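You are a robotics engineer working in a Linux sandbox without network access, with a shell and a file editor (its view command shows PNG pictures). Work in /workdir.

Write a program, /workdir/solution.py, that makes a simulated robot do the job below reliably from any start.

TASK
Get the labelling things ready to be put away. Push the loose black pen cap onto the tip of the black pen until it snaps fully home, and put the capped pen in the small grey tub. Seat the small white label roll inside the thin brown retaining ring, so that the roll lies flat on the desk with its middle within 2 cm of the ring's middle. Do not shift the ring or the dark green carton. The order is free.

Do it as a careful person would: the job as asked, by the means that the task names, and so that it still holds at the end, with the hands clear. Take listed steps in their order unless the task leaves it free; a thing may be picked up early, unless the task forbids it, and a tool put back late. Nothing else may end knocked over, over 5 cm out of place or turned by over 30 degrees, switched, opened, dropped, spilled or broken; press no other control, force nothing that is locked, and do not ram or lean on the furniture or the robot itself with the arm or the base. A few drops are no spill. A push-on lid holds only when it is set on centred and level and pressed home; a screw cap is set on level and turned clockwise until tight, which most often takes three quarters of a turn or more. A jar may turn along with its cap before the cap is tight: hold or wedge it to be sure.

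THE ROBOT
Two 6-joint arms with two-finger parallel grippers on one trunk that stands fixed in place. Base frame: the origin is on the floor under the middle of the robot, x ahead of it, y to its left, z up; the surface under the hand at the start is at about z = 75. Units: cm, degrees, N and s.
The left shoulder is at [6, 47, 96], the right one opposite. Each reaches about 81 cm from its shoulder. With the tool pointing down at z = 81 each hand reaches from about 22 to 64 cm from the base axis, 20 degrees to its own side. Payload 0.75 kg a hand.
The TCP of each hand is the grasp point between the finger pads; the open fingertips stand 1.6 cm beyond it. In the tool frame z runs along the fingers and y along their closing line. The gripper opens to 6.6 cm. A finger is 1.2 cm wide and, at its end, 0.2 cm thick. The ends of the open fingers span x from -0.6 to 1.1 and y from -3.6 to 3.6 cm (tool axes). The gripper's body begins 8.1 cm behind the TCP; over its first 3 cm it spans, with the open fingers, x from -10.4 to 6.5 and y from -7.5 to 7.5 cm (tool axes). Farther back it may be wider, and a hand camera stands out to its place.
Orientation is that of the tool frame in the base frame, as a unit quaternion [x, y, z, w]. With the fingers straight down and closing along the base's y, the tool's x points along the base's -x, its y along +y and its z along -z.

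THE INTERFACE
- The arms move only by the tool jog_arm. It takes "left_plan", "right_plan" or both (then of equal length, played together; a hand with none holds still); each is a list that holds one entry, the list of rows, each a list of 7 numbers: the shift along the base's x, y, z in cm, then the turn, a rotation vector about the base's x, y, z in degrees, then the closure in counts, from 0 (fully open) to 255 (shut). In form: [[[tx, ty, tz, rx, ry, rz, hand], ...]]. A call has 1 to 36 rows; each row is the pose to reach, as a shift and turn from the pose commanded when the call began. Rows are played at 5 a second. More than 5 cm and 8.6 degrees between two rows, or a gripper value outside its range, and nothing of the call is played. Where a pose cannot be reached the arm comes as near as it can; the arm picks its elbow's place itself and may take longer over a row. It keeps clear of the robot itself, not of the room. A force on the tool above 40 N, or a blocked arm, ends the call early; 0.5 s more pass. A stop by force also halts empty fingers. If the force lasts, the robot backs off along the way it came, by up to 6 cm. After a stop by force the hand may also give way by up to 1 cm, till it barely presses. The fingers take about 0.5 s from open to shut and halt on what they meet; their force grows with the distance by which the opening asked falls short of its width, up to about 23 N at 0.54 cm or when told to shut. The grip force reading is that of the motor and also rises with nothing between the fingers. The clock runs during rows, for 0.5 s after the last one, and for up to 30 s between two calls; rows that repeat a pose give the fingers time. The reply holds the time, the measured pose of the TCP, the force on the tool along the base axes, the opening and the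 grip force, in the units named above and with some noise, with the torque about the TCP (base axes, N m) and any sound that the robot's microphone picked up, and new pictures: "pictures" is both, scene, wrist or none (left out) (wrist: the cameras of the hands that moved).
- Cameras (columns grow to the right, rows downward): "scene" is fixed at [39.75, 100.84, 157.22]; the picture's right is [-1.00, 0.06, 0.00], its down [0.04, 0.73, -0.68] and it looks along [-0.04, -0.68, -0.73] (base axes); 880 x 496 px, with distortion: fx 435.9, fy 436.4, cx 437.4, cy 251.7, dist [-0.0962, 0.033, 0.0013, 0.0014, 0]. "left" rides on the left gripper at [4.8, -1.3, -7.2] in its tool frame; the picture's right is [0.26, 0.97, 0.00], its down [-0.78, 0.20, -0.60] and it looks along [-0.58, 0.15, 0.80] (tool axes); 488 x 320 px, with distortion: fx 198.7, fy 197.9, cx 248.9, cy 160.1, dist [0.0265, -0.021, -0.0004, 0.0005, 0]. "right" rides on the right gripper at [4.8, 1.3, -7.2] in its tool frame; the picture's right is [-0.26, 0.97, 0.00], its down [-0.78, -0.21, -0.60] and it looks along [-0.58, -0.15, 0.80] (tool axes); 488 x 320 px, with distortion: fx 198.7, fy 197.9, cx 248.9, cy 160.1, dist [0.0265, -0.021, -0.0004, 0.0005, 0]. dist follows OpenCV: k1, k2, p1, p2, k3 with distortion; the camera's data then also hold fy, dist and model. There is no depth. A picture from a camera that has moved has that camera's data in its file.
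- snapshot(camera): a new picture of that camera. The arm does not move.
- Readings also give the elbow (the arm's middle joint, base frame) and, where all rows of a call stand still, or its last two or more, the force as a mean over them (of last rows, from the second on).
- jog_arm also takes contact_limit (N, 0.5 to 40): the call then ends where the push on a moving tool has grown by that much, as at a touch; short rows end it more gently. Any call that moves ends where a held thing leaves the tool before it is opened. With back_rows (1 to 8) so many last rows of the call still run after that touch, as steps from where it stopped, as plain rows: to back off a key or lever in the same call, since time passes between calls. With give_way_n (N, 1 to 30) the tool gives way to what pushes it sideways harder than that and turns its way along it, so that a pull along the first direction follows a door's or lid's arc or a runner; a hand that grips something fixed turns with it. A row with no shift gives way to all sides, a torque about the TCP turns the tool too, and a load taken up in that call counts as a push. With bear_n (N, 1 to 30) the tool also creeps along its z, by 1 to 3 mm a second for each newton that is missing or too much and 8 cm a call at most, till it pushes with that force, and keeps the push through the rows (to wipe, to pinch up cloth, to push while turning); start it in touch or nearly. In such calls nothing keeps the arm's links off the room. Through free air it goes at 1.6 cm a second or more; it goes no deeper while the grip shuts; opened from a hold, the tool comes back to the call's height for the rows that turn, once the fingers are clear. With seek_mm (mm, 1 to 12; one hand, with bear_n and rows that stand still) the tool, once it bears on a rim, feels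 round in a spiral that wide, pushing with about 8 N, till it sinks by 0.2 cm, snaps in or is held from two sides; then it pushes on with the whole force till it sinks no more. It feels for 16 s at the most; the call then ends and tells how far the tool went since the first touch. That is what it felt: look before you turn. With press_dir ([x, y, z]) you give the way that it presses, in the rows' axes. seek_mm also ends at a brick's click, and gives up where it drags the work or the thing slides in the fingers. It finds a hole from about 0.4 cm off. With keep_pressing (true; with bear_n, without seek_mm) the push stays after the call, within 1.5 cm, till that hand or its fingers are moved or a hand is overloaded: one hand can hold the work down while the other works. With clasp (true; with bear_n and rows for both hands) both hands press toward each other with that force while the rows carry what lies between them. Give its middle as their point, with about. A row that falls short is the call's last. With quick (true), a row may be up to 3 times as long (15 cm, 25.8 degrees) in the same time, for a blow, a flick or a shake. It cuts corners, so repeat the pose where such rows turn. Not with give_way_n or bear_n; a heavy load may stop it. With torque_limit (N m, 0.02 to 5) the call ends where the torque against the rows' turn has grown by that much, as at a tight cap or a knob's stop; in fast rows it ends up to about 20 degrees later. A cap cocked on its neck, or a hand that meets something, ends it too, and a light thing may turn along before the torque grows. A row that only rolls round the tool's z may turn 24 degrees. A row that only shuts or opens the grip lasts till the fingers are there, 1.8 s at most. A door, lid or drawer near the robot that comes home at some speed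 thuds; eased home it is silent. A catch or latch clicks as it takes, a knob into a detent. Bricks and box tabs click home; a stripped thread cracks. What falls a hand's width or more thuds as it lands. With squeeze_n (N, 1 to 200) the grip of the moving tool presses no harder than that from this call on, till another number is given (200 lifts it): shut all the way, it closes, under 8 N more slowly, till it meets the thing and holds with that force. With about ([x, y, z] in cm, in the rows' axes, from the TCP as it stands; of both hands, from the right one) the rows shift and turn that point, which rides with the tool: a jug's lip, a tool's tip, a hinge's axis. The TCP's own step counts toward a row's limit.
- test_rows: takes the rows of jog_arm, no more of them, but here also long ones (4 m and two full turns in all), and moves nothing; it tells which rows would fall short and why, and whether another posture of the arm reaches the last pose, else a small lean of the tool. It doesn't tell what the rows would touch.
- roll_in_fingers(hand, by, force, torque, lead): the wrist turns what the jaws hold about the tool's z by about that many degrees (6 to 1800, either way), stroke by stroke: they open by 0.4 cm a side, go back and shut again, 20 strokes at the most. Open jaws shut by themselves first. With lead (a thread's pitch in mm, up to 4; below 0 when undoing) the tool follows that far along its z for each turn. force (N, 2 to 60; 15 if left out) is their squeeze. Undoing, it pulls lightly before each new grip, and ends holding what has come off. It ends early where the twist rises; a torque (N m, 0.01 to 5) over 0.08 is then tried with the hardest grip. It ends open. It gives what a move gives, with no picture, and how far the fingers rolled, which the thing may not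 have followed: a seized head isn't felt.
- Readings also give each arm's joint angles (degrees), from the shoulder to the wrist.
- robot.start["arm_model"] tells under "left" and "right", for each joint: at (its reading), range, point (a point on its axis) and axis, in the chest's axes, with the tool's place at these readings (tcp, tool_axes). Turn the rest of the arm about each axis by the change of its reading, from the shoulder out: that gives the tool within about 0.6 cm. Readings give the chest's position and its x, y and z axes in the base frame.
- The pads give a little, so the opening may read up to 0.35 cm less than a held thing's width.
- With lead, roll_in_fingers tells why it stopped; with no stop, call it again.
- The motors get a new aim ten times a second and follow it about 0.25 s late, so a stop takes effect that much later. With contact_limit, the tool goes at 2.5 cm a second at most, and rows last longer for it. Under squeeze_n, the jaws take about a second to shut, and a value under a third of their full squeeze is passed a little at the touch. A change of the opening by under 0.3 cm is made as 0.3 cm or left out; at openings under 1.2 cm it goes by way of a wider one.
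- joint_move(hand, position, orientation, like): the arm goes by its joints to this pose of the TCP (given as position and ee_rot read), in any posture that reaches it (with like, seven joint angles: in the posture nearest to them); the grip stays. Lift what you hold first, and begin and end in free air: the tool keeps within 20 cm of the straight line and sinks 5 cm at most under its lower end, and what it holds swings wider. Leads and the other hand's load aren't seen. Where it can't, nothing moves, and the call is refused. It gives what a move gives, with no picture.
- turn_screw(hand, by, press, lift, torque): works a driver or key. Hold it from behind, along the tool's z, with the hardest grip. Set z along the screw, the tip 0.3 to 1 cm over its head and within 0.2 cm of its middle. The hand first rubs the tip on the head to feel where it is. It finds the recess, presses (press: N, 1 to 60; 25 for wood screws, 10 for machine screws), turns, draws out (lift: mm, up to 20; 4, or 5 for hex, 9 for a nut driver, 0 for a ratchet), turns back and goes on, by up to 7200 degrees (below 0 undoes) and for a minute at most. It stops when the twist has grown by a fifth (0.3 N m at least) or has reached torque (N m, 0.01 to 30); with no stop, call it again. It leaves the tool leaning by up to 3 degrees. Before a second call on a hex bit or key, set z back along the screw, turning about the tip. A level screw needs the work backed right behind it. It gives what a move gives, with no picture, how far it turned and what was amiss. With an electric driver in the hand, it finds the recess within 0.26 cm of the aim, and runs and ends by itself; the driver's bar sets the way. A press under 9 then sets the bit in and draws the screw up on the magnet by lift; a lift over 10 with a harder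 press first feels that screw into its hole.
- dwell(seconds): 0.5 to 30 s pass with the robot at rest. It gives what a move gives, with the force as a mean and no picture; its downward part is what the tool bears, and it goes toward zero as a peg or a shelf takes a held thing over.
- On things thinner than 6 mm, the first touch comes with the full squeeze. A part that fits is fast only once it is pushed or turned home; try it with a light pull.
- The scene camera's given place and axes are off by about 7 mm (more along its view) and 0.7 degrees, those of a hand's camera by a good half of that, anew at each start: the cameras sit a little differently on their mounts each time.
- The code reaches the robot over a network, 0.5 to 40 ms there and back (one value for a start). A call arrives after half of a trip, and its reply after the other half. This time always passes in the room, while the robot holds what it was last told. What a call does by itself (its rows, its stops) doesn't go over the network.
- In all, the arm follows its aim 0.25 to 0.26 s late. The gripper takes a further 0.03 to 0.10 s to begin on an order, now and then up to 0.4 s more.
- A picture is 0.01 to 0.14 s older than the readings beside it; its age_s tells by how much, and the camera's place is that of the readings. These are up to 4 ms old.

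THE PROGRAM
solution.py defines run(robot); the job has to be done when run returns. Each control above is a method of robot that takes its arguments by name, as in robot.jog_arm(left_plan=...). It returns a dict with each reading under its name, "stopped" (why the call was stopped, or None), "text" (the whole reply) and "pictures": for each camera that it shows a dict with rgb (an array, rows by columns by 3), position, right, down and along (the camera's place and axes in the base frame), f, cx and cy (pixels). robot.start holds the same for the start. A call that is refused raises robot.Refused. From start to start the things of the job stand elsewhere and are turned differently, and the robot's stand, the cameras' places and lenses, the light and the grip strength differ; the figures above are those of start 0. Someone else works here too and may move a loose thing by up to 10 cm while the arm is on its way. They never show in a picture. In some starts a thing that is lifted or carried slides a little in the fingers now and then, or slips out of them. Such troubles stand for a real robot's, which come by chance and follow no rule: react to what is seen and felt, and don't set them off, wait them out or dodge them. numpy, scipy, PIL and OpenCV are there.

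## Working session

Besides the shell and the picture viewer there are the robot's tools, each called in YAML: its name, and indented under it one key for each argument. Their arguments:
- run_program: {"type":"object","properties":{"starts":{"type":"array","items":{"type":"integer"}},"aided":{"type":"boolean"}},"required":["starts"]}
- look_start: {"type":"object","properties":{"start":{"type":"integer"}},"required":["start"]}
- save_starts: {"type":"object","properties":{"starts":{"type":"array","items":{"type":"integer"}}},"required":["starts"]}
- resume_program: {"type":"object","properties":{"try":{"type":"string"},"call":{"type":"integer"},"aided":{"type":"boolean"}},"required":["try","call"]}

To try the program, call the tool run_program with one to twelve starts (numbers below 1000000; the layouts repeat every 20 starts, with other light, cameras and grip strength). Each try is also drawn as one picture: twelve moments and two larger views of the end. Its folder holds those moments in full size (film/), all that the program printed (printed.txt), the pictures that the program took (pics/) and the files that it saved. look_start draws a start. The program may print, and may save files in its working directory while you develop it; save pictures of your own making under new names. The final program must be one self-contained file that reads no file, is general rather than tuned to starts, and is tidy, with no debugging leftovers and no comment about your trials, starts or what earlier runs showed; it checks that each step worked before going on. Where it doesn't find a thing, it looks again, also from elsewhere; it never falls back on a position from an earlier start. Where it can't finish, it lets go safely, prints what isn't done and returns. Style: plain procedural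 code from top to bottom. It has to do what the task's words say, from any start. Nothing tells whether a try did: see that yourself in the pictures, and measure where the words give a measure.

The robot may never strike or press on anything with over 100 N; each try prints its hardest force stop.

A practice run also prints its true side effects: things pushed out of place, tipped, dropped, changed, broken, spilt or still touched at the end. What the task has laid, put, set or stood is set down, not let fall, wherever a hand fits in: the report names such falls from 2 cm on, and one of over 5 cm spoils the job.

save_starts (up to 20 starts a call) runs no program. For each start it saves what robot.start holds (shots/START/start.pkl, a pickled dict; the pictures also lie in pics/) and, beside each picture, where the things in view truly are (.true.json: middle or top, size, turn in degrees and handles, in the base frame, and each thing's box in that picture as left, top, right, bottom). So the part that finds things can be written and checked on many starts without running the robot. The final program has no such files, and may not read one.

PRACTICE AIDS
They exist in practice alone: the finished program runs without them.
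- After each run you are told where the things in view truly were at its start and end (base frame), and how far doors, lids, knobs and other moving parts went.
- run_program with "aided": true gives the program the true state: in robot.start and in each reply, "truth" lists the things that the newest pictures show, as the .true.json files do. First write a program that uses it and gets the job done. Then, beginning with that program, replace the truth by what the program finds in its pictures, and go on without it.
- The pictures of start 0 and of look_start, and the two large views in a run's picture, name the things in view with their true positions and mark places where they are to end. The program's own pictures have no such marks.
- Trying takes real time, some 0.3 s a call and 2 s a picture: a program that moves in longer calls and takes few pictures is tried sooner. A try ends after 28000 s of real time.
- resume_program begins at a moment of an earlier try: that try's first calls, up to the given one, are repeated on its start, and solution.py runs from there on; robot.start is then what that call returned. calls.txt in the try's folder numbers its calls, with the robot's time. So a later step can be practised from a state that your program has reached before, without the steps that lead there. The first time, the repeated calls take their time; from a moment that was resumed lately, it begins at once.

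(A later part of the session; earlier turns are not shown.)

```bash
cd /workdir/src && cat d_find.py f_look.py g_grasp.py
```

```text
# ------------------------------------------------------------------- finding

DESK = 75.0
CELL = 0.2
GRID = np.stack(np.meshgrid(np.arange(24.0, 72.0, CELL), np.arange(-54.0, 54.0, CELL), indexing="ij"), -1)
# For each thing: its edges, its origin's height over what it lies on, the headings to try,
# and the least match and edge strength that count as found.
SHAPES = {"carton": (carton_edges, CARTON[2], range(0, 180, 3), 0.25, 0.55),
          "tub": (tub_edges, TUB[2], range(0, 180, 4), 0.3, 0.5),
          "roll": (roll_edges, ROLL_HEIGHT, [0], 0.35, 0.55),
          "ring": (ring_edges, 0.1, [0], 0.2, 0.4),
          "pen": (pen_edges, 0.5, range(0, 360, 3), 0.17, 0.56),
          "cap": (cap_edges, 0.5, range(0, 360, 8), 0.22, 0.62)}
# Strips (from x, to x, at y) in pairs: the pen is lighter at the first, the cap blacker.
# The last two pairs still show when the fingers stand round the thing.
CONTRASTS = {"pen": [((-5.1, -4.0, 0), (-6.2, -5.7, 0)), ((-5.1, -4.0, 0), (2.0, 3.2, 0)),
                     ((0.3, 1.2, 0), (2.0, 3.2, 0)), ((0.3, 1.2, 0), (3.5, 4.8, 0))],
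             "cap": [((-0.5, 1.4, 0), (-0.5, 1.5, 1.2)), ((-1.4, 0.0, 0), (-0.5, 1.5, -0.9)),
                     ((0.6, 1.4, 0), (2.4, 3.0, 0)), ((-1.4, 0.0, 0), (-3.0, -2.4, 0))]}
THINGS = {}
LOST = set()


def edge_map(views, height, name):
    """The edges that views agree on in a level plane, as vectors at twice their angle."""
    grid = np.dstack([GRID, np.full(GRID.shape[:2], height)])
    total, weights = np.zeros(GRID.shape, np.float32), np.full(GRID.shape[:2], 0.3, np.float32)
    for view in views:
        pixels = project(view, grid).astype(np.float32)
        sight = view["eye"] - grid
        distance = np.linalg.norm(sight, axis=2)
        weight = cv2.erode(cv2.remap(view["free"], pixels, None, cv2.INTER_NEAREST), np.ones((5, 5), np.uint8))
        weight = weight * np.clip(30 * sight[..., 2] / distance ** 2, 0, 1) ** 2
        image = np.dstack([view["black"] * 2] * 3) if name == "cap" else np.sqrt(view["soft"] + 30)
        fine = cv2.remap(image, cv2.resize(pixels, None, fx=2, fy=2), None, cv2.INTER_LINEAR)
        image = cv2.resize(fine, None, fx=0.5, fy=0.5, interpolation=cv2.INTER_AREA)
        by_x, by_y = cv2.Sobel(image, -1, 0, 1), cv2.Sobel(image, -1, 1, 0)
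        doubled = np.dstack([(by_x ** 2 - by_y ** 2).sum(2), 2 * (by_x * by_y).sum(2)])
        total += doubled * (weight / ((by_x ** 2 + by_y ** 2).sum(2) + 4.0))[..., None]
        weights += weight
    return cv2.GaussianBlur(total / weights[..., None], (0, 0), 1.0)


def contrasts(views, name, places, headings, hidden):
    """How well each pair of strips fits a thing at each of some places, from 0 to 1, or a value if it is hidden."""
    if name not in CONTRASTS:
        return np.ones((len(places), 1))
    pairs, angles = np.array(CONTRASTS[name]), np.radians(headings)[:, None, None, None]
    x, y = np.linspace(pairs[..., 0], pairs[..., 1], 4, axis=-1), pairs[..., 2:]
    points = places[:, None, None, None] + np.stack([x * np.cos(angles) - y * np.sin(angles),
                                                     x * np.sin(angles) + y * np.cos(angles), 0 * x * angles], -1)
    total, weights = hidden * 1e-3, 1e-3
    for view in views:
        pixels = project(view, points)
        sight = view["eye"] - places
        shown = (sample(view["free"], pixels) > 0).all((2, 3))
        weight = shown * (30 * sight[:, 2:] / (sight ** 2).sum(1)[:, None]) ** 2
        image = view["black"] * 1.4 if name == "cap" else np.log(view["soft"].mean(2) + 12) * 2.4
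        values = sample(image, pixels).mean(3)
        grey = sample(view["grey"], pixels).mean(3).min(2) if name == "pen" else 1
        total, weights = total + weight * grey * np.clip(values[..., 0] - values[..., 1], -1, 1.5), weights + weight
    return np.clip(total / weights, 0, 1)


def candidates(views, name, height, allowed):
    """The few places and headings where a thing best matches the views at a height."""
    if not views or not allowed.any():
        return []
    edges, _, headings = SHAPES[name][:3]
    field, scores = edge_map(views, height, name), []
    points, tangents = edges(UP * 1000)
    half = int(np.linalg.norm(points, axis=1).max() / CELL) + 2
    for heading in headings:
        cells = np.round(points @ turn(UP * heading).T / CELL).astype(int) + half
        angles = 2 * np.radians(heading_of(tangents.T) + heading + 90)
        kernel = np.zeros((2 * half + 1, 2 * half + 1, 2), np.float32)
        np.add.at(kernel, (cells[:, 0], cells[:, 1]), np.c_[np.cos(angles), np.sin(angles)] / len(points))
        scores.append(sum(cv2.filter2D(field[..., i], -1, kernel[..., i]) for i in (0, 1)) * allowed)
    scores = np.array(scores)
    which, row, column = np.unravel_index(np.argpartition(-scores.ravel(), 8000)[:8000], scores.shape)
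    places, headings = np.c_[GRID[row, column], np.full(len(row), height)], np.array(headings)[which]
    scores = scores[which, row, column] * contrasts(views, name, places, headings, 0).min(1)
    found = []
    while len(found) < 3 and scores.max() > 0.08:
        best = scores.argmax()
        found.append((places[best], headings[best], scores[best]))
        alike = np.cos(np.radians(headings - headings[best])) > 0.5
        scores[alike & (np.linalg.norm(places - places[best], axis=1) < 1.5)] = 0
    return found


def rests(name):
    """The levels that a thing may lie on, each with the cells of the grid where it may."""
    free = (GRID[..., 0] > 28) & (GRID[..., 0] < 68)
    if name == "carton":
        return [(DESK, free)]
    place, axes = THINGS["carton"]
    on_carton = (np.abs((GRID - place[:2]) @ axes[:2, :2]) < CARTON[:2] / 2).all(2)
    if name == "cap" and "pen" in THINGS:
        pen, pen_axes = THINGS["pen"]
        free &= (np.abs((GRID - pen[:2]) @ pen_axes[:2, :2]) > [6.0, 0.9]).any(2)
    levels = [(place[2] - CARTON[2], free & ~on_carton)]
    if name in CONTRASTS:
        levels.append((place[2], free & on_carton))
    if name == "pen" and "tub" in THINGS:
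        rim, rim_axes = THINGS["tub"]
        levels.append((rim[2], (np.abs((GRID - rim[:2]) @ rim_axes[:2, :2]) < TUB[:2] / 2).all(2)))
    return levels


def find(views, name, within=None, share=1.0):
    """Find a thing in some views, within some way of where it last was, and note its pose.

    The views need show only a share of it. Tells whether it was found.
    """
    edges, height, _, least_score, least_support = SHAPES[name]
    height_spread = 0.12 if name in CONTRASTS else 0.3
    near = np.linalg.norm(GRID - THINGS[name][0][:2], axis=2) < within if within else True
    fits = []
    for level, allowed in rests(name):
        for place, heading, score in candidates(views, name, level + height, allowed & near):
            for roll in (-22, -158) if name == "cap" else (0,):
                if score > least_score * share:
                    fit = fit_edges(views, edges, place, turn(UP * heading) @ turn(AXIS * roll),
                                    [0.25, 0.25, height_spread, 0.5, 0.5, 3])
                    fits.append((fit[2] * score ** 0.3, fit))
    fits = [(worth, fit) for worth, fit in fits if fit[2] > least_support]
    if fits:
        THINGS[name] = max(fits, key=lambda item: item[0])[1][:2]
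        LOST.discard(name)
    return bool(fits)


def shows(view, name):
    """Whether a view shows a thing where it is noted, unless that place is hidden from it."""
    place, axes = THINGS[name]
    _, _, support, count = fit_edges([view], SHAPES[name][0], place, axes, [0.1, 0.1, 0.1, 0.5, 0.5, 1], False)
    colours = contrasts([view], name, place[None], [heading_of(axes[:, 0])], 1)[0, -2:].min()
    return count < 20 or (support > 0.8 * SHAPES[name][4] and colours > 0.3)


# ------------------------------------------------------------------- looking

SURVEY = [((36, 28, 108), 0, 0, 0, False), ((46, 33, 102), -45, 5, 10, False), ((32, 20, 101), -5, 25, 25, False),
          ((42, 16, 103), 35, 8, -10, False), ((43, 31, 103), -90, 40, 0, True), ((46, 24, 98), -90, 55, 55, True),
          ((46, 16, 99), -90, 45, 0, True), ((49, 15, 101), 0, 40, -15, True)]
# From the middle both hands see the same things, which ties their calibrations together.
MIDDLE = ((45, 1, 102), -20, 45, 0, True)
# In the tool frame: the hand camera's rough place, and its line of sight through the part that the fingers leave free.
CAMERA_SEAT = np.array([4.8, 0.0, -7.2])
SIGHT = np.array([-0.34, 0.0, 0.94])
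# The hands look from over the desk's front part alone, since tall things may stand at its back.
WORK_ROOM = np.array([[30.0, -42.0, DESK], [57.0, 38.0, DESK + 12]])


def tour(robot, shift):
    """Views of the whole desk with both hands."""
    views = []
    for place, *how in SURVEY:
        swing(robot, {hand: raised(hand, *mirrored(hand, np.add(place, shift), *how)) for hand in HANDS})
        views += [look(robot, hand) for hand in HANDS]
    for hand in reversed(HANDS):
        swing(robot, {hand: mirrored(hand, *MIDDLE), other(hand): mirrored(other(hand), *PARKING)})
        views.append(look(robot, hand))
    return views


def survey(robot):
    """Calibrate the arms and their cameras, and find the things; look from elsewhere while any is missing."""
    views = []
    for shift in (0, 0, 0), (-3, 3, -2), (2, 5, 2):
        fresh = tour(robot, shift)
        views += fresh
        for hand in HANDS:
            ARMS[hand]["fingers"] = mount_from_fingers([view for view in views if view["hand"] == hand])
        spots = calibrate(views)
        note(spots)
        if all(sum(n > 15 for n, view in zip(spots, views) if view["hand"] == hand) > 4 for hand in HANDS):
            if find(fresh, "carton") and all([find(fresh, name) for name in SHAPES if name != "carton"]):
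                break
    for name in THINGS: note(name, THINGS[name][0], heading_of(THINGS[name][1][:, 0]))
    if "carton" not in THINGS:
        raise Trouble("the desk cannot be made out")
    for name in set(SHAPES) - set(THINGS):
        miss(name, THINGS["carton"][0])


def look_round(robot, hand):
    """A view in which a roll that the hand carries is left out."""
    view = look(robot, hand)
    if holds(hand, "roll"):
        place, axes, support, _ = fit_edges([view], roll_edges, *held_pose(hand), [0.2, 0.2, 0.2, 2, 2, 0])
        note("roll in hand", place - held_pose(hand)[0], turn_of(axes @ held_pose(hand)[1].T), support)
        if support > 0.5:
            hold(hand, "roll", place, axes)
        hide_roll(view, *held_pose(hand))
    return view


def hide_roll(view, place, axes):
    blot(view, view["free"], place + BULK["roll"] @ axes.T, 3)


def outlooks(hand, name, tcp, tool):
    """Two poses above a given one, a little apart, from which the hand's camera sees most of a thing."""
    arm, edges, (place, axes) = ARMS[hand], SHAPES[name][0], THINGS[name]
    ranked, across = [], unit(tool[:, 1] * [1, 1, 0])
    for offset in itertools.product((-9, -6, -3, 3, 6, 9), (-7, -3.5, 0, 3.5, 7), (0, 5)):
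        shift = np.array(offset) @ [across, np.cross(UP, across), UP]
        stop = cleared(hand, tcp + UP * 3.5 - tool[:, 2] * 1.5 + shift, tool)
        joints = posture(hand, *stop, 4)
        if joints is not None:
            view = place_camera(dict(arm["view"], read=joints - arm["offset"], gap=arm["gap"]))
            if holds(hand, "roll"):
                hide_roll(view, *held_pose(hand, *stop))
            share = len(contour(view, edges, place, axes)[0]) / len(edges((view["eye"] - place) @ axes)[0])
            ranked.append((0.02 * np.linalg.norm(offset) - share, stop))
    stops = [stop for _, stop in sorted(ranked, key=lambda item: item[0])]
    return stops[:1] + [stop for stop in stops if np.linalg.norm(stop[0] - stops[0][0]) > 4.5][:1]


def pose_over(hand, place):
    """The handiest pose from which a hand's camera looks down on a place, or None."""
    heading, poses = heading_of(place - ARMS[hand]["points"][1]), []
    for about, tilt, over in itertools.product((0, -30, 30, -60, 60), (0, 15, 30, 45), (False, True)):
        tool = lean(heading + about, tilt, 0, over)
        sight = tool @ SIGHT
        wanted = place + sight * (desk_level() + 28 - place[2]) / sight[2] - tool @ CAMERA_SEAT
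        stop = raised(hand, wanted, tool)
        poses.append((*stop, np.linalg.norm(stop[0] - wanted) / 4 + 4 * (1 + sight[2])))
    return handiest(hand, poses, FULL_GAP)


def views_over(robot, hand, spot, offsets):
    """Views down on places round a spot; the offsets count away from the hand's shoulder and across that way."""
    away = turn(UP * heading_of(spot - ARMS[hand]["points"][1]))
    views = []
    for offset in offsets:
        stop = pose_over(hand, np.clip(spot + away @ np.r_[offset, 0], *WORK_ROOM))
        if stop is not None:
            travel(robot, hand, *stop)
            views.append(look_round(robot, hand))
    return views


def search(robot, hand, name):
    """Look for a thing that is not where it was: near that place, then farther off, then with the other hand."""
    spot, views = THINGS[name][0], []
    near, far = [(-5, -5), (-5, 5), (5, 0)], [(-12, -12), (10, -12), (10, 12), (-12, 12)]
    for looker, offsets, within in (hand, near, 13), (hand, far, 24), (other(hand), near + far, 50):
        park(robot, other(looker))
        views += views_over(robot, looker, spot, offsets)
        if find(views, name, within):
            break
    park(robot, other(hand))
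    if name in LOST:
        raise Trouble(f"the {name} cannot be found")
    note("search", name, THINGS[name][0], heading_of(THINGS[name][1][:, 0]))


def refit_carton(views):
    place, axes, support, count = fit_edges(views, carton_edges, *THINGS["carton"], [0.4, 0.4, 0.4, 0.5, 0.5, 1])
    if support > 0.5 and count > 60:
        THINGS["carton"] = place, axes


# ------------------------------------------------------------------ grasping

# For each thing: the fingers' opening round it, and the least and largest gap of a good hold.
GRIPS = {"pen": (2.2, 0.6, 1.2), "cap": (2.2, 0.6, 1.5), "roll": (4.4, 2.3, 3.6)}
OWNER = {"pen": "left", "cap": "right"}
# The place along each rod where it is held.
GRIP_AT = {"pen": 0.7, "cap": 0.0}
# How high over its goal a hand stops for its last look at each thing.
HOVER = {"pen": 2.5, "cap": 2.5, "roll": 2.5, "ring": 3.0, "tub": 7.5}
ROLLS = (0, -5, 5, -10, 10, -15, 15, -20, 20)


def rod_grasp(hand, name, leans):
    """The first of some tool leans with which a hand can take a rod, as a pose of the tool, or None."""
    place, axes = THINGS[name]
    place, heading = place + UP * max(0.35 - distances(place[None], name)[0], 0), heading_of(axes[:, 0])
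    for margin, (about, tilt, roll, over) in itertools.product((0.05, -0.1), leans):
        tool = lean(heading + about, tilt, roll, over)
        up = turn(flat(heading + about) * roll) @ UP
        end = PAD_END @ tool.T
        level = place + GRIP_AT[name] * flat(heading) - (end.mean(0) if tilt < 5 else end[(end @ up).argmin()])
        if posture(hand, level, tool, 5) is None or distances(level + BODY @ tool.T, name).min() < 0.7:
            continue
        stroke = np.vstack([fingers_at(level, tool, gap) for gap in np.linspace(1, GRIPS[name][0], 5)])
        for depth in (0.4, 0.32, 0.24, 0.16):
            if distances(stroke - depth * up, name).min() > (margin if roll else min(margin, 0)):
                note("grasp", about, tilt, roll, over, depth)
                return level - depth * up, tool
    return None


def join_grasp(hand, name):
    """A grasp that leaves the working end of a rod free and in the camera's sight."""
    return rod_grasp(hand, name, [(0, tilt, roll, True) for roll in ROLLS for tilt in (45, 40, 35)])


def any_grasp(hand, name):
    """A grasp on a rod, as upright as its place allows."""
    return rod_grasp(hand, name, [(about, tilt, roll, over) for roll in ROLLS for tilt in (0, 15, 30)
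                                  for about in (0, 180) for over in (True, False)])


def roll_grasp(hand, name):
    """A grasp on the roll's wall, with one finger in its core."""
    place, poses = THINGS[name][0], []
    away = heading_of(place - ARMS[hand]["points"][1])
    for tilt, about, over, side in itertools.product((0, 12, 24), range(-90, 91, 15), (False, True), (-1, 1)):
        tool = lean(away + about, tilt, 0, over)
        tcp = place - UP * 0.7 - tool @ [0.3, side * 2.5, 1.0]
        poses.append((tcp, tool, tilt / 12 + max(stretch(hand, tcp, tool) + 2 - EASY_REACH, 0)))
    return handiest(hand, poses, GRIPS[name][0], name)


def approach(robot, hand, name, plan):
    """Bring a hand over a thing and see it closely there. Gives the pose that the plan has for it, or None."""
    for _ in range(4):
        if name in LOST:
            search(robot, hand, name)
        goal = plan(hand, name)
        if goal is None:
            return None
        views, hover = [], cleared(hand, goal[0] + UP * HOVER[name], goal[1])
        for stop in outlooks(hand, name, *hover)[::-1] + [hover]:
            travel(robot, hand, *stop)
            views.append(look_round(robot, hand))
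        refit_carton(views)
        if find(views, name, 2.0, 0.6) and shows(views[-1], name):
            note("seen", name, THINGS[name][0], heading_of(THINGS[name][1][:, 0]))
            goal = plan(hand, name)
            if goal is not None:
                travel(robot, hand, *cleared(hand, goal[0] + UP * HOVER[name], goal[1]))
            return goal
        LOST.add(name)
    raise Trouble(f"the {name} is not where it seemed to be")


def lower(robot, hand, place, axes, height=0.5):
    """Come down to a pose close over a surface, straight from a height, without bearing on the surface."""
    glide(robot, {hand: (place + UP * (height + 0.7), axes)})
    settle(robot, {hand: (place + UP * height, axes)}, 0.12, 4)
    for slack in (0.1, 0.1, 0.13, 0.2, 0.3):
        if pose(hand)[0][2] > place[2] + slack:
            glide(robot, {hand: (place, axes)}, 2)
            note("down", pose(hand)[0] - place)
        elif pose(hand)[0][2] < place[2] - max(slack, 0.12):
            nudge(robot, {hand: UP * 0.12})
            note("down up", pose(hand)[0] - place)


def rise(robot, hand, height):
    place, axes = pose(hand)
    glide(robot, {hand: raised(hand, place + UP * height, axes)}, 5)


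def take(robot, hand, name, plan):
    """Pick a thing up. Tells whether the plan had a grasp for it."""
    opening, least, largest = GRIPS[name]
    for holder in HANDS:
        if holds(holder, name) or (holder == hand and ARMS[hand]["held"]):
            set_down(robot, holder)
    if name not in THINGS:
        miss(name, THINGS["carton"][0])
    park(robot, other(hand))
    for tries_left in (2, 1, 0):
        set_gap(robot, hand, FULL_GAP)
        grasp = approach(robot, hand, name, plan)
        if grasp is None:
            return False
        set_gap(robot, hand, opening)
        lower(robot, hand, *grasp, 1.8 if name == "roll" else 0.5)
        if not tries_left or shows(look(robot, hand), name):
            break
        note("TROUBLE gone before closing", name)
        LOST.add(name)
        rise(robot, hand, 5)
    set_gap(robot, hand, 0)
    note("gap", name, ARMS[hand]["gap"])
    if not least < ARMS[hand]["gap"] < largest:
        set_gap(robot, hand, opening)
        rise(robot, hand, 5)
        raise Trouble(f"the fingers missed the {name}")
    hold(hand, name, *THINGS[name])
    if name in RODS:
        centre_in_fingers(hand)
    rise(robot, hand, 5)
    return True


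def centre_in_fingers(hand):
    """The shut fingers have laid a rod in the plane between them."""
    name, seat, axes = ARMS[hand]["held"]
    along = unit(axes[:, 0] * [1, 0, 1])
    across = np.array([0.0, -1.0, 0.0]) * np.sign(along[0])
    ARMS[hand]["held"] = ARMS[hand]["taken"] = name, seat * [1, 0, 1], np.c_[along, across, np.cross(along, across)]


def release(robot, hand, height=5.0):
    """Open the fingers round a thing and lift the hand off it."""
    set_gap(robot, hand, GRIPS[let_go(hand)][0])
    rise(robot, hand, height)
    set_gap(robot, hand, FULL_GAP)


def free_places(name):
    """Poses in which a thing can lie clear of the others; for a rod, the handy ones on the carton come first."""
    top = THINGS["carton"][0]
    spots = [np.r_[top[:2] + [x, y], desk_level()] for x in (-4, 1, -9) for y in (-20, 20, -28, 28)]
    if name in RODS:
        spots = [top + [x, SIDE[OWNER[name]] * y, 0] for x in (0, -3, 3) for y in (2, 0, -2)] + spots
    handy = 45 if name == "cap" else -15
    for about, spot in itertools.product(sorted(range(-180, 180, 30), key=abs), spots):
        place, axes = spot + UP * (SHAPES[name][1] + 0.05), turn(UP * (handy + about))
        points = place * [1, 1, 0] + BULK[name] @ axes.T * [1, 1, 0] + UP * (spot[2] + 2.0)
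        from_ring = np.linalg.norm((points - THINGS["ring"][0])[:, :2], axis=1)
        if distances(points, name).min() > 1.9 and from_ring.min() > 6.5:
            yield place, axes


def set_down(robot, hand):
    """Lay what a hand holds in a free place."""
    name = ARMS[hand]["held"][0]
    park(robot, other(hand))
    for place, axes in free_places(name):
        tcp, tool = tool_for(hand, place, axes)
        points = hand_at(tcp, tool, GRIPS[name][0])
        if posture(hand, tcp, tool) is not None and distances(points + UP * 0.3).min() > 0:
            travel(robot, hand, *cleared(hand, tcp + UP * 3, tool))
            lower(robot, hand, tcp + UP * max(-distances(points).min(), 0), tool)
            release(robot, hand)
            return
    raise Trouble(f"there is no place to lay the {name}")


def fetch(robot, name, plan):
    """Take a rod in its own hand; if it lies awkwardly for that, lay it down anew first. Tells whether it is held."""
    owner = OWNER[name]
    for _ in range(3):
        if take(robot, owner, name, plan):
            return True
        helpers = [hand for hand in (owner, other(owner)) if any_grasp(hand, name)]
        if not helpers:
            break
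        if take(robot, helpers[0], name, any_grasp):
            set_down(robot, helpers[0])
    return False
```

```bash
cd /workdir/src && cat e_plan.py b_camera.py
```

```text
# ------------------------------------------------------------------ planning

def box_points(low, high):
    grid = np.array(list(itertools.product(*(np.linspace(a, b, 2 + int((b - a) / 1.2)) for a, b in zip(low, high)))))
    return grid[((grid == low) | (grid == high)).any(1)]


BODY = np.vstack([box_points([-10.4, -7.5, -12.0], [6.5, 7.5, -8.1]), box_points([-4, -4, -24], [4, 4, -12]),
                  box_points([3, -3, -8], [7.5, 3, -6])])
PAD_END = np.array([[-0.4, 0.0, 1.6], [0.85, 0.0, 1.6]])
FINGER = np.vstack([np.linspace(a, b, 2 + int(np.linalg.norm(b - a) / 0.5))
                    for a, b in itertools.combinations(np.vstack([FINGER_HULL, PAD_END]), 2)])
# Half the length and the radius of the room that each rod takes where it lies.
RODS = {"pen": (7.0, 0.5), "cap": (2.3, 0.7)}
# The left hand's pose out of the other's way: place, heading, tilt, roll, and the camera's side.
PARKING = ((42, 30, 97), -90, 45, 0, True)
# Points of what a hand carries.
BULK = {"pen": np.outer(np.linspace(-TIP, CAPPED_END, 15), AXIS), "cap": np.outer([-2.3, 0, 2.3], AXIS),
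        "roll": np.vstack([circle(ROLL_RADIUS, 24)[0] - UP * depth for depth in (0, ROLL_HEIGHT)])}


def beyond(excess):
    """The distance from a solid, given how far a point lies past each of its bounds."""
    return np.linalg.norm(np.maximum(excess, 0), axis=1) + np.minimum(excess.max(1), 0)


def distances(points, ignore=None):
    """How far each point is from the desk and the things on it."""
    result = points[:, 2] - desk_level()
    for name in set(THINGS) - {"ring", ignore}:
        local = (points - THINGS[name][0]) @ THINGS[name][1]
        if name == "carton":
            excess = np.c_[np.abs(local[:, :2]) - CARTON[:2] / 2, local[:, 2]]
        elif name == "tub":
            excess = np.c_[np.abs(beyond(np.abs(local[:, :2]) - TUB[:2] / 2) + 0.3) - 0.3, local[:, 2]]
        elif name == "roll":
            excess = np.c_[np.linalg.norm(local[:, :2], axis=1) - ROLL_RADIUS, local[:, 2]]
        else:
            excess = np.c_[np.abs(local[:, 0]), np.linalg.norm(local[:, 1:], axis=1)] - RODS[name]
        result = np.minimum(result, beyond(excess))
    return result


def desk_level():
    return THINGS["carton"][0][2] - CARTON[2] if "carton" in THINGS else DESK


def fingers_at(place, axes, gap):
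    return np.vstack([finger_points(place, axes, gap, FINGER, side) for side in (-1, 1)])


def hand_at(place, axes, gap):
    return np.vstack([place + BODY @ axes.T, fingers_at(place, axes, gap)])


def holds(hand, name):
    return bool(ARMS[hand]["held"]) and ARMS[hand]["held"][0] == name


def held_pose(hand, place=None, axes=None):
    """Where the thing in a hand is, or will be with the tool at a pose."""
    if place is None:
        place, axes = pose(hand)
    _, seat, seat_axes = ARMS[hand]["held"]
    return place + axes @ seat, axes @ seat_axes


def hold(hand, name, place, axes):
    """Note that a hand holds a thing which is now at a pose."""
    tcp, tool = pose(hand)
    ARMS[hand]["held"] = name, (place - tcp) @ tool, tool.T @ axes
    THINGS.pop(name, None)


def let_go(hand):
    """Note that a hand no longer holds its thing, and give the thing's name."""
    name = ARMS[hand]["held"][0]
    THINGS[name] = held_pose(hand)
    ARMS[hand]["held"] = None
    return name


def miss(name, place):
    """Note that a thing must be sought, beginning under a place."""
    THINGS[name] = np.r_[place[:2], DESK], np.eye(3)
    LOST.add(name)


def lose(hand):
    """Note that a hand's thing has fallen, and give the thing's name."""
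    name = let_go(hand)
    miss(name, THINGS[name][0])
    return name


def tool_for(hand, place, axes):
    """The tool's pose that brings the thing in a hand to a pose."""
    _, seat, seat_axes = ARMS[hand]["held"]
    tool = axes @ seat_axes.T
    return place - tool @ seat, tool


def clearance(hand, place, axes):
    """How far a hand at a pose, with what it holds, is from everything on the desk."""
    points = [hand_at(place, axes, ARMS[hand]["gap"])]
    if ARMS[hand]["held"]:
        seat, seat_axes = held_pose(hand, place, axes)
        points.append(seat + BULK[ARMS[hand]["held"][0]] @ seat_axes.T)
    return distances(np.vstack(points)).min()


def handiest(hand, poses, gap, ignore=None):
    """Of some poses, each with a cost, the best that a hand can take with room to spare, or None."""
    best, least = None, np.inf
    for place, axes, cost in poses:
        joints = posture(hand, place, axes) if cost < least else None
        if joints is not None:
            room = distances(hand_at(place, axes, gap), ignore).min()
            cost += (max(1.5 - room, 0) * 4 + max(35 - joints[4], 0) / 15 + max(abs(joints[5]) - 140, 0) / 15
                     + np.abs(joints[[3, 5]]).sum() / 400)
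            if room > 0.4 and cost < least:
                best, least = (place, axes), cost
    return best


def raised(hand, place, axes, height=0.0):
    """A pose lifted to a height, and drawn towards the shoulder as far as the reach demands."""
    place = np.r_[place[:2], max(place[2], height)]
    inward = unit((ARMS[hand]["points"][1] - place + WRIST_LENGTH * axes[:, 2]) * [1, 1, 0])
    for _ in range(30):
        place = place + inward * 0.5 * (stretch(hand, place, axes) > EASY_REACH)
    return place, axes


def cleared(hand, place, axes):
    """A pose lifted as far as it takes to be clear of the things."""
    for height in range(16):
        stop = raised(hand, place + UP * height, axes)
        if clearance(hand, *stop) > 0.7:
            break
    return stop


def way_is_clear(hand, start, end, room):
    first, last = solve(hand, *start, ARMS[hand]["read"] + ARMS[hand]["offset"]), posture(hand, *end, 2)
    return last is not None and all(clearance(hand, *chain(hand, joints)[:2]) > room
                                    for joints in np.linspace(first, last, 16))


def travel(robot, hand, place, axes):
    """Go to a pose by a way that leads over the things on the desk."""
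    near = np.linalg.norm(place - pose(hand)[0]) < 9 and np.linalg.norm(turn_of(axes @ pose(hand)[1].T)) < 10
    for height in np.arange(DESK, DESK + 36, 3.0):
        start, end = raised(hand, *pose(hand), height), raised(hand, place, axes, height)
        if way_is_clear(hand, start, end, 0.6 if near else 2.0):
            break
    else:
        raise Trouble(f"the {hand} hand has no way to {np.round(place)}")
    if np.linalg.norm(start[0] - pose(hand)[0]) > 0.3:
        glide(robot, {hand: start}, 10)
    swing(robot, {hand: end})
    if np.linalg.norm(end[0] - place) > 0.3:
        glide(robot, {hand: (place, axes)}, 10)


def mirrored(hand, place, heading, tilt, roll, over):
    """A pose given for the left hand, for either hand."""
    side = SIDE[hand]
    return np.array(place) * [1.0, side, 1.0], lean(heading * side, tilt, roll * side, over)


def other(hand):
    return HANDS[hand == "left"]


def park(robot, hand):
    """Take a hand out of the other's way; a laden one waits low."""
    place, axes = mirrored(hand, *PARKING)
    place = place - UP * (6 if ARMS[hand]["held"] else 0)
    if np.linalg.norm(place - pose(hand)[0]) > 2:
        travel(robot, hand, place, axes)

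# ------------------------------------------------------------------- cameras

# A finger's outline in the tool frame; y counts from half the gap outwards.
FINGER_EDGES = np.array([[[0.85, 0.11, 1.6], [1.49, 1.48, -1.6]],
                         [[-0.12, -0.04, 1.6], [0.85, -0.04, 1.6]],
                         [[-1.87, 0.43, -3.4], [-0.12, -0.04, 1.6]]])
FINGER_HULL = np.array([[0.85, -0.04, 1.6], [0.85, 0.11, 1.6], [-0.12, -0.04, 1.6], [-3.0, 0.7, -6.5],
                        [1.5, 1.5, -1.6], [2.2, 0.3, -2.5], [2.4, 2.4, -3.0], [2.4, 2.6, -6.5], [2.4, 0.7, -6.5]])


def view_of(reply, hand):
    picture = reply["pictures"][hand]
    left, _, right = np.linalg.svd(np.array([picture[key] for key in ("right", "down", "along")]).T)
    place, axes = chain(hand, ARMS[hand]["read"])[:2]
    lens = np.array([[picture["f"], 0, picture["cx"]], [0, picture["fy"], picture["cy"]], [0, 0, 1]])
    view = dict(hand=hand, read=ARMS[hand]["read"], gap=ARMS[hand]["gap"], rgb=picture["rgb"],
                lens=lens, dist=np.array(picture["dist"], float),
                seat=axes.T @ (picture["position"] - place), seat_axes=axes.T @ left @ right)
    view["soft"] = cv2.GaussianBlur(picture["rgb"].astype(np.float32), (0, 0), 0.6)
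    view["grey"], view["black"] = tones(place_camera(view))
    return view


def tones(view):
    """How colourless and how like black plastic each pixel is, from 0 to 1; the fingers tell the colour cast."""
    tone = np.log(cv2.GaussianBlur(view["soft"], (0, 0), 0.6) + 12)
    light = cv2.morphologyEx(view["soft"].mean(2), cv2.MORPH_OPEN, np.ones((5, 5), np.uint8))
    fingers = (view["free"] == 0) & (light <= np.median(light[view["free"] == 0]))
    tone -= np.median(tone[fingers], axis=0)
    colour = (np.maximum(tone @ [-0.5, 1, -0.5] + 0.015, 0) / 0.1
              + np.maximum(np.abs(tone @ [1, 0, -1] + 0.08) - 0.12, 0) / 0.3)
    bright = np.maximum(light / np.percentile(light, 93) - 0.42, 0) / 0.45
    return np.clip([1.3 - colour, 1 - colour - bright], 0, 1).astype(np.float32)


def look(robot, hand):
    ARMS[hand]["view"] = view_of(robot.snapshot(camera=hand), hand)
    return ARMS[hand]["view"]


def place_camera(view):
    """Put a view's camera where the calibration has it."""
    arm = ARMS[view["hand"]]
    view["tcp"], view["tool"], view["hinges"], view["points"] = chain(view["hand"], view["read"] + arm["offset"])
    view["eye"] = view["tcp"] + view["tool"] @ (view["seat"] + arm["mount"][:3])
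    view["axes"] = view["tool"] @ turn(arm["mount"][3:]) @ view["seat_axes"]
    view["free"] = free_area(view)
    return view


def project(view, points):
    """Pixels of points; those behind the camera fall far outside the picture."""
    local = (np.asarray(points, float) - view["eye"]) @ view["axes"]
    x, y = (np.clip(local[..., i] / np.maximum(local[..., 2], 1e-3), -50, 50) for i in (0, 1))
    k1, k2, p1, p2, k3 = view["dist"]
    square = np.minimum(x * x + y * y, 2.6)
    gain = 1 + square * (k1 + square * (k2 + square * k3))
    x, y = (x * gain + 2 * p1 * x * y + p2 * (square + 2 * x * x),
            y * gain + 2 * p2 * x * y + p1 * (square + 2 * y * y))
    lens = view["lens"]
    return np.stack([x * lens[0, 0] + lens[0, 2], y * lens[1, 1] + lens[1, 2]], -1)


def rays(view, pixels):
    ideal = cv2.undistortPoints(np.asarray(pixels, float).reshape(-1, 1, 2), view["lens"], view["dist"])
    return unit(np.c_[ideal.reshape(-1, 2), np.ones(len(ideal))] @ view["axes"].T)


def finger_points(tcp, tool, gap, shape, side):
    return tcp + ((shape + [0, gap / 2, 0]) * [1, side, 1]) @ tool.T


def blot(view, mask, points, margin):
    """Clear a mask within the hull of some points."""
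    pixels = project(view, points[(points - view["eye"]) @ view["axes"][:, 2] > 0.2])
    if len(pixels) > 2:
        hull = cv2.convexHull(np.round(pixels).astype(np.int32))
        cv2.fillConvexPoly(mask, hull, 0)
        cv2.polylines(mask, [hull], True, 0, 2 * margin + 1)


def free_area(view):
    """The part of the picture that the hand's own fingers leave free."""
    mask = np.zeros(view["rgb"].shape[:2], np.uint8)
    mask[2:-2, 2:-2] = 1
    for side in (-1, 1):
        blot(view, mask, finger_points(view["tcp"], view["tool"], view["gap"], FINGER_HULL, side), 4)
    return mask


def sample(image, pixels):
    if image.ndim == 3:
        return np.stack([sample(image[..., i], pixels) for i in range(image.shape[2])], -1)
    return map_coordinates(image, [pixels[..., 1], pixels[..., 0]], order=1, mode="nearest")


def peak(scores, offsets):
    """For each row of scores the offset of the best, between samples, and that score."""
    rows, best = np.arange(len(scores)), np.clip(scores.argmax(1), 1, scores.shape[1] - 2)
    before, top, after = scores[rows, best - 1], scores[rows, best], scores[rows, best + 1]
    between = np.clip(0.5 * (before - after) / np.minimum(before - 2 * top + after, -1e-9), -1, 1)
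    return offsets[best] + between * (offsets[1] - offsets[0]), top


def soften(errors, scale):
    """Residuals whose squares make a Cauchy loss."""
    return np.sign(errors) * scale * np.sqrt(np.log1p((errors / scale) ** 2))


# --------------------------------------------------------------- calibration

def mount_from_fingers(views):
    """A camera's mount error, and the weight of that finding, from the open fingers' outline."""
    bright = np.percentile([view["soft"].mean(2) for view in views], 85, axis=0)
    view = dict(views[0])
    shares = np.linspace(0.1, 0.9, 12)[:, None]
    edge = np.vstack([a + (b - a) * shares for a, b in FINGER_EDGES])
    ahead = edge + 0.02 * np.repeat(FINGER_EDGES[:, 1] - FINGER_EDGES[:, 0], len(shares), 0)
    middle = np.c_[np.full(len(edge), 0.4), np.zeros(len(edge)), np.minimum(edge[:, 2], 1.0)]
    edge, ahead, middle = (np.vstack([finger_points(0, np.eye(3), view["gap"], shape, side) for side in (-1, 1)])
                           for shape in (edge, ahead, middle))

    def seen(mount, points):
        view["eye"], view["axes"] = view["seat"] + mount[:3], turn(mount[3:]) @ view["seat_axes"]
        return project(view, points)

    mount = np.zeros(6)
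    for span in (24, 16, 8, 4, 2):
        pixels = seen(mount, edge)
        normals = unit(seen(mount, ahead) - pixels)[:, ::-1] * [1, -1]
        normals *= np.sign(((pixels - seen(mount, middle)) * normals).sum(1))[:, None]
        offsets = np.arange(-span - 1, span + 1.1, 0.5)
        profile = sample(bright, pixels[:, None] + normals[:, None] * offsets[:, None])
        offset, _ = peak(profile[:, 2:] - profile[:, :-2], offsets[1:-1])
        found = pixels + normals * offset[:, None]
        fit = least_squares(lambda m: np.r_[soften(((seen(m, edge) - found) * normals).sum(1), span / 4) * 0.7,
                                            m / 0.3], mount)
        mount = fit.x
    return mount, fit.jac.T @ fit.jac


def spots_of(view):
    if "spots" not in view:
        grey = np.sqrt(cv2.GaussianBlur(view["rgb"].astype(np.float32).mean(2), (0, 0), 0.5))
        grey = np.clip(grey * 235 / np.percentile(grey, 98), 0, 255).astype(np.uint8)
        sift = cv2.SIFT_create(1200, contrastThreshold=0.015, enable_precise_upscale=True)
        keys, marks = sift.detectAndCompute(grey, cv2.erode(view["free"], np.ones((15, 15), np.uint8)))
        if marks is None:
            return np.zeros((0, 3)), np.zeros((0, 128), np.float32)
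        local = rays(view, [key.pt for key in keys]) @ view["axes"]
        view["spots"] = local / local[:, 2:], np.sqrt(marks / marks.sum(1, keepdims=True))
    return view["spots"]


def on_desk(view, local):
    """Where lines of sight, given in the camera's axes, come down among the things on the desk."""
    sight = unit(local @ view["axes"].T)
    return view["eye"] + sight * ((77.0 - view["eye"][2]) / np.minimum(sight[:, 2:], -0.15))


def tracks_in(views):
    """Spots that several views show, each as a list of (view, spot)."""
    parent = {}

    def root(item):
        while parent.setdefault(item, item) != item:
            item = parent[item]
        return item

    for i, j in itertools.combinations(range(len(views)), 2):
        (here, marks), (there, others) = spots_of(views[i]), spots_of(views[j])
        if min(len(here), len(there)) < 10:
            continue
        pairs = np.array([(best.queryIdx, best.trainIdx) for best, second in
                          cv2.BFMatcher().knnMatch(marks, others, k=2) if best.distance < 0.78 * second.distance])
        if len(pairs) < 10:
            continue
        apart = on_desk(views[i], here[pairs[:, 0]]) - on_desk(views[j], there[pairs[:, 1]])
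        pairs = pairs[np.linalg.norm(apart, axis=1) < 16]
        if len(pairs) < 10:
            continue
        _, agree = cv2.findEssentialMat(here[pairs[:, 0], :2], there[pairs[:, 1], :2], np.eye(3),
                                        cv2.RANSAC, 0.999, 0.005)
        if agree is not None and agree.sum() >= 9:
            for a, b in pairs[agree.ravel() > 0]:
                parent[root((i, a))] = root((j, b))
    tracks = {}
    for item in list(parent):
        tracks.setdefault(root(item), []).append(item)
    return [track for track in tracks.values() if len({view for view, _ in track}) == len(track)]


def calibrate(views):
    """Bundle adjustment for both arms' joint offsets and camera mounts.

    Tells how many spots each view has that agree with the result.
    """
    tracks = tracks_in(views)
    if len(tracks) < 20:
        return np.zeros(len(views))
    spots = np.array([np.median([on_desk(views[i], spots_of(views[i])[0][[k]])[0] for i, k in track], axis=0)
                      for track in tracks])
    guess = spots.copy()
    seen_in = np.array([i for track in tracks for i, _ in track])
    seen_spot = np.repeat(np.arange(len(tracks)), [len(track) for track in tracks])
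    seen_at = np.array([spots_of(views[i])[0][k, :2] for track in tracks for i, k in track])
    column = np.array([12 * HANDS.index(view["hand"]) for view in views])[seen_in]
    focal = views[0]["lens"][0, 0]
    prior, centre = np.zeros((24, 24)), np.zeros(24)
    for first, hand in zip((0, 12), HANDS):
        prior[first:first + 6, first:first + 6] = np.diag(np.array([1.5, 1.0, 1.5, 3.0, 3.0, 3.0]) ** -2)
        centre[first + 6:first + 12], prior[first + 6:first + 12, first + 6:first + 12] = ARMS[hand]["fingers"]
    for step in range(36):
        eye, axes, tool, hinges, points = (np.array([view[key] for view in views])[seen_in]
                                           for key in ("eye", "axes", "tool", "hinges", "points"))
        sight = spots[seen_spot] - eye
        local = np.einsum("nij,ni->nj", axes, sight)
        depth = np.maximum(local[:, 2:], 3.0)
        errors = (local[:, :2] / depth - seen_at) * focal
        scale = max(0.5, 20 * 0.8 ** step)
        weight = 1.5 / np.sqrt(1 + (errors ** 2).sum(1) / scale ** 2) / (2 * scale) ** 0.5
        by_spot = (axes[:, :, :2] - axes[:, :, 2:] * (local[:, :2] / depth)[:, None]) * (focal / depth[:, None])
        by_spot = by_spot.transpose(0, 2, 1) * weight[:, None, None]
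        tool_axes = tool.transpose(0, 2, 1)
        motions = np.concatenate([np.radians(np.cross(hinges, spots[seen_spot][:, None] - points)), tool_axes,
                                  np.radians(np.cross(tool_axes, sight[:, None]))], 1)
        by_arm = np.zeros((len(errors), 2, 24))
        for first in (0, 12):
            by_arm[column == first, :, first:first + 12] = -(by_spot @ motions.transpose(0, 2, 1))[column == first]
        weighted = errors * weight[:, None]
        own = np.tile(np.eye(3) * 0.002, (len(spots), 1, 1))
        shared, pull = np.zeros((len(spots), 3, 24)), 0.002 * (spots - guess)
        np.add.at(own, seen_spot, by_spot.transpose(0, 2, 1) @ by_spot)
        np.add.at(shared, seen_spot, by_spot.transpose(0, 2, 1) @ by_arm)
        np.add.at(pull, seen_spot, np.einsum("nki,nk->ni", by_spot, weighted))
        own = np.linalg.inv(own)
        state = np.concatenate([np.r_[ARMS[hand]["offset"], ARMS[hand]["mount"]] for hand in HANDS])
        rows, reduced = by_arm.reshape(-1, 24), (own @ shared).reshape(-1, 24)
        change = -np.linalg.solve(rows.T @ rows + prior - shared.reshape(-1, 24).T @ reduced,
                                  rows.T @ weighted.ravel() + prior @ (state - centre) - reduced.T @ pull.ravel())
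        spots -= np.einsum("nij,nj->ni", own, pull + shared @ change)
        for hand, values in zip(HANDS, (state + change).reshape(2, 12)):
            ARMS[hand]["offset"], ARMS[hand]["mount"] = values[:6], values[6:]
        for view in views:
            place_camera(view)
    return np.bincount(seen_in[np.linalg.norm(errors, axis=1) < 0.8], minlength=len(views))
```

```bash
cd /workdir; ls; ls -d runs/* 2>/dev/null | tail -5; ls dev | tr '\n' ' '; cat dev/an64.py dev/an66.py dev/an63.py dev/res.py
```

```text
dev
pics
runs
shots
solution.py
src
start0
v
runs/031_start206
runs/031_start207
runs/031_start208
runs/031_start209
runs/032_start208
an1.py an10.py an11.py an12.py an13.py an14.py an15.py an16.py an17.py an18.py an19.py an2.py an20.py an21.py an22.py an23.py an24.py an25.py an26.py an27.py an28.py an29.py an3.py an30.py an31.py an32.py an33.py an34.py an35.py an4.py an40.py an41.py an42.py an43.py an44.py an45.py an46.py an5.py an50.py an51.py an52.py an53.py an54.py an55.py an6.py an60.py an61.py an62.py an63.py an64.py an65.py an66.py an7.py an8.py an9.py ba.py base.py build.py chk.py crop.py final.py final_v1.py final_v2.py fing.py gauges.pkl geo.py harness.py kin.py layouts.py ld.py ld2.py mont.py res.py show.py src_v1 src_v2 src_v3 src_v4 src_v5 sub.py sum.sh t1.py t2.py t3.py t4.py t5.py t6.py t7.py t8.py t9.py """own-camera cap fit on logged gauge pictures"""
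from crop import *
import copy
G=pickle.load(open('gauges.pkl','rb'))
def setup(g):
    ARMS.update(copy.deepcopy(g['arms']))
    return {h:view_of(dict(pictures=g[h]),h) for h in HANDS}
def own(views):
    (tcp, tool), (_, seat, seat_axes) = pose('right'), ARMS['right']["taken"]
    slid = [(tcp + tool @ (seat + seat_axes[:, 0] * x), tool @ seat_axes) for x in (0, -0.8, 0.8)]
    f=best_fit(views['right'], GAUGES['cap'][0], slid, GAUGES['cap'][1])
    return f,(f[0]-slid[0][0])@slid[0][1]
def pic(v,f,edges,size=200,r=36):
    im,M=crop(v,project(v,f[0]+1.3*f[1][:,0]),r,size,0.5)
    for q in contour(v,edges,f[0],f[1])[0]@M[:,:2].T+M[:,2]: cv2.circle(im,tuple(np.round(q*16).astype(int)),12,(0,0,255),-1,16,4)
    return im
def pick():
    seen={};S=[]
    for g in G:
        n=seen[g['run']]=seen.get(g['run'],0)+1
        if n==1 or (g['run'].startswith('032')) or (g['run']=='028_start50' and n%5==0) or (g['run'].startswith('029') and n%4==0): S.append(g)
    return S
if __name__=='__main__':
    ims=[];lab=[]
    for g in pick():
        V=setup(g); f,d=own(V)
        ims.append(pic(V['right'],f,GAUGES['cap'][0])); lab.append('%s %d %.2f %.2f'%(g['run'].split('start')[1],g['call'],f[2],d[1]))
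    mont(ims,9,'/workdir/v/a.png',labels=lab)
from an64 import *
import time
S=pick()
def clipped(eye): return cap_edges(eye)
def var(V,opening,sy):
    v=dict(V['right'])
    if opening: v['soft']=cv2.morphologyEx(v['soft'],cv2.MORPH_OPEN,np.ones((opening,opening),np.uint8))
    (tcp, tool), (_, seat, seat_axes) = pose('right'), ARMS['right']["taken"]
    p0,a0=tcp+tool@seat,tool@seat_axes
    F=[(fit_edges([v],clipped,p0+a0[:,0]*x,a0@turn(AXIS*r),[0.3, sy, 0.02, 12, 0.1, 1.0]),r) for x in (0, -0.8, 0.8) for r in range(0,360,30)]
    F.sort(key=lambda t:-t[0][2]*min(t[0][3],24))
    D=[(f[0]+1.8*f[1][:,0]-p0)@a0-[1.8,0,0] for f,r in F]
    f,d=F[0][0],D[0]
    rival=max([F[k][0][2]*min(F[k][0][3],24)/24 for k in range(len(F)) if abs(D[k][1]-d[1])>0.15 or abs(D[k][0]-d[0])>0.3] or [0])
    return f,'%.2f/%.2f x%+.2f y%+.2f r%4d'%(f[2],rival,d[0],d[1],turn_of(a0.T@f[1])[0])
ims=[];lab=[]
t=time.time()
for g in S:
    V=setup(g)
    R=[var(V,*a) for a in [(0,0.12),(4,0.12)]]
    print('%-14s %3d gap %.2f'%(g['run'],g['call'],ARMS['right']['gap']),' | '.join(r[1] for r in R))
    ims.append(pic(V['right'],R[1][0],clipped)); lab.append('%s %d %.2f'%(g['run'].split('start')[1],g['call'],R[1][0][2]))
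mont(ims,9,'/workdir/v/a.png',labels=lab); print((time.time()-t)/len(S)/2)
"""collect gauge pairs of many runs into gauges.pkl"""
from ld import *
import copy,os
out=[]
for d in sorted(sum([glob.glob('/workdir/runs/%s_*'%a) for a in ('024','025','026','028','029','030','032')],[])):
    if not os.path.exists(d+'/log.pkl'): continue
    L=pickle.load(open(d+'/log.pkl','rb'))
    n=0
    for i,l in enumerate(L[:-1]):
        if l[0]=='snapshot' and l[1]['camera']=='right' and 'gauge_rods' in l[3]['stack'] and 'line_up' in l[3]['stack']:
            a=l[3]['state'][0]
            if 'taken' not in a['right']: continue
            out.append(dict(run=os.path.basename(d),call=i,arms=a,after=L[i+1][3]['state'][0],left=L[i-1][2]['pictures'],right=l[2]['pictures'],truth=l[2].get('truth')))
            n+=1
    print(os.path.basename(d),n,end='; ')
pickle.dump(out,open('gauges.pkl','wb')); print(len(out))
"""res.py NNN: end state and events of each try"""
from ld import *
import os,re
for d in sorted(glob.glob('/workdir/runs/%s_*'%sys.argv[1]),key=lambda s:int(s.split('start')[1])):
    N=open(d+'/notes.txt').read().split('\n')
    st=[l for l in N if ' thread ' in l]; pr=[l for l in N if ' press ' in l and 'REPLY' not in l]
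    print('==',os.path.basename(d),'threads',len(st),'stalls',max([int(l.split()[-1]) for l in st] or [0]),'press',' '.join(pr[-1].split()[2:4]) if pr else '-', 'grasps',[' '.join(l.split()[3:]) for l in N if ' grasp ' in l][1::2],open(d+'/printed.txt').read().count('done: '),'done')
    last=None;n=0
    for l in N:
        if re.search('TROUBLE|REPLY|search|back|Traceback|Error',l) and not l.endswith("['heard: snap']"):
            k=l.split(' ',1)[1]
            if k!=last and n<int(sys.argv[2] if len(sys.argv)>2 else 10): print('  ',l.replace('jog_arm attempt/','')[:200]); n+=1
            last=k
```

```bash
cd /workdir/runs/031_start208; ls . film | head -60; cat printed.txt; wc -l calls.txt; head -5 calls.txt; ls pics | wc -l
```

```text
.:
calls.txt
film
film.png
pics
printed.txt
solution.py

film:
00_0s.png
01_21s.png
02_61s.png
03_99s.png
04_124s.png
05_158s.png
06_198s.png
07_260s.png
08_314s.png
09_382s.png
10_478s.png
11_554s.png
cap_pen: the cap slipped out of the fingers
cap_pen: the cap cannot be found
cap_pen: the cap cannot be found
cap_pen: the cap cannot be found
cap_pen: the cap cannot be found
NOT DONE: cap the pen
NOT DONE: put the pen in the tub
done: seat the roll in the ring
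264 calls.txt
1 6.6 s jog_arm
2 6.7 s snapshot
3 6.7 s snapshot
4 9.4 s jog_arm
5 9.5 s snapshot
200
```

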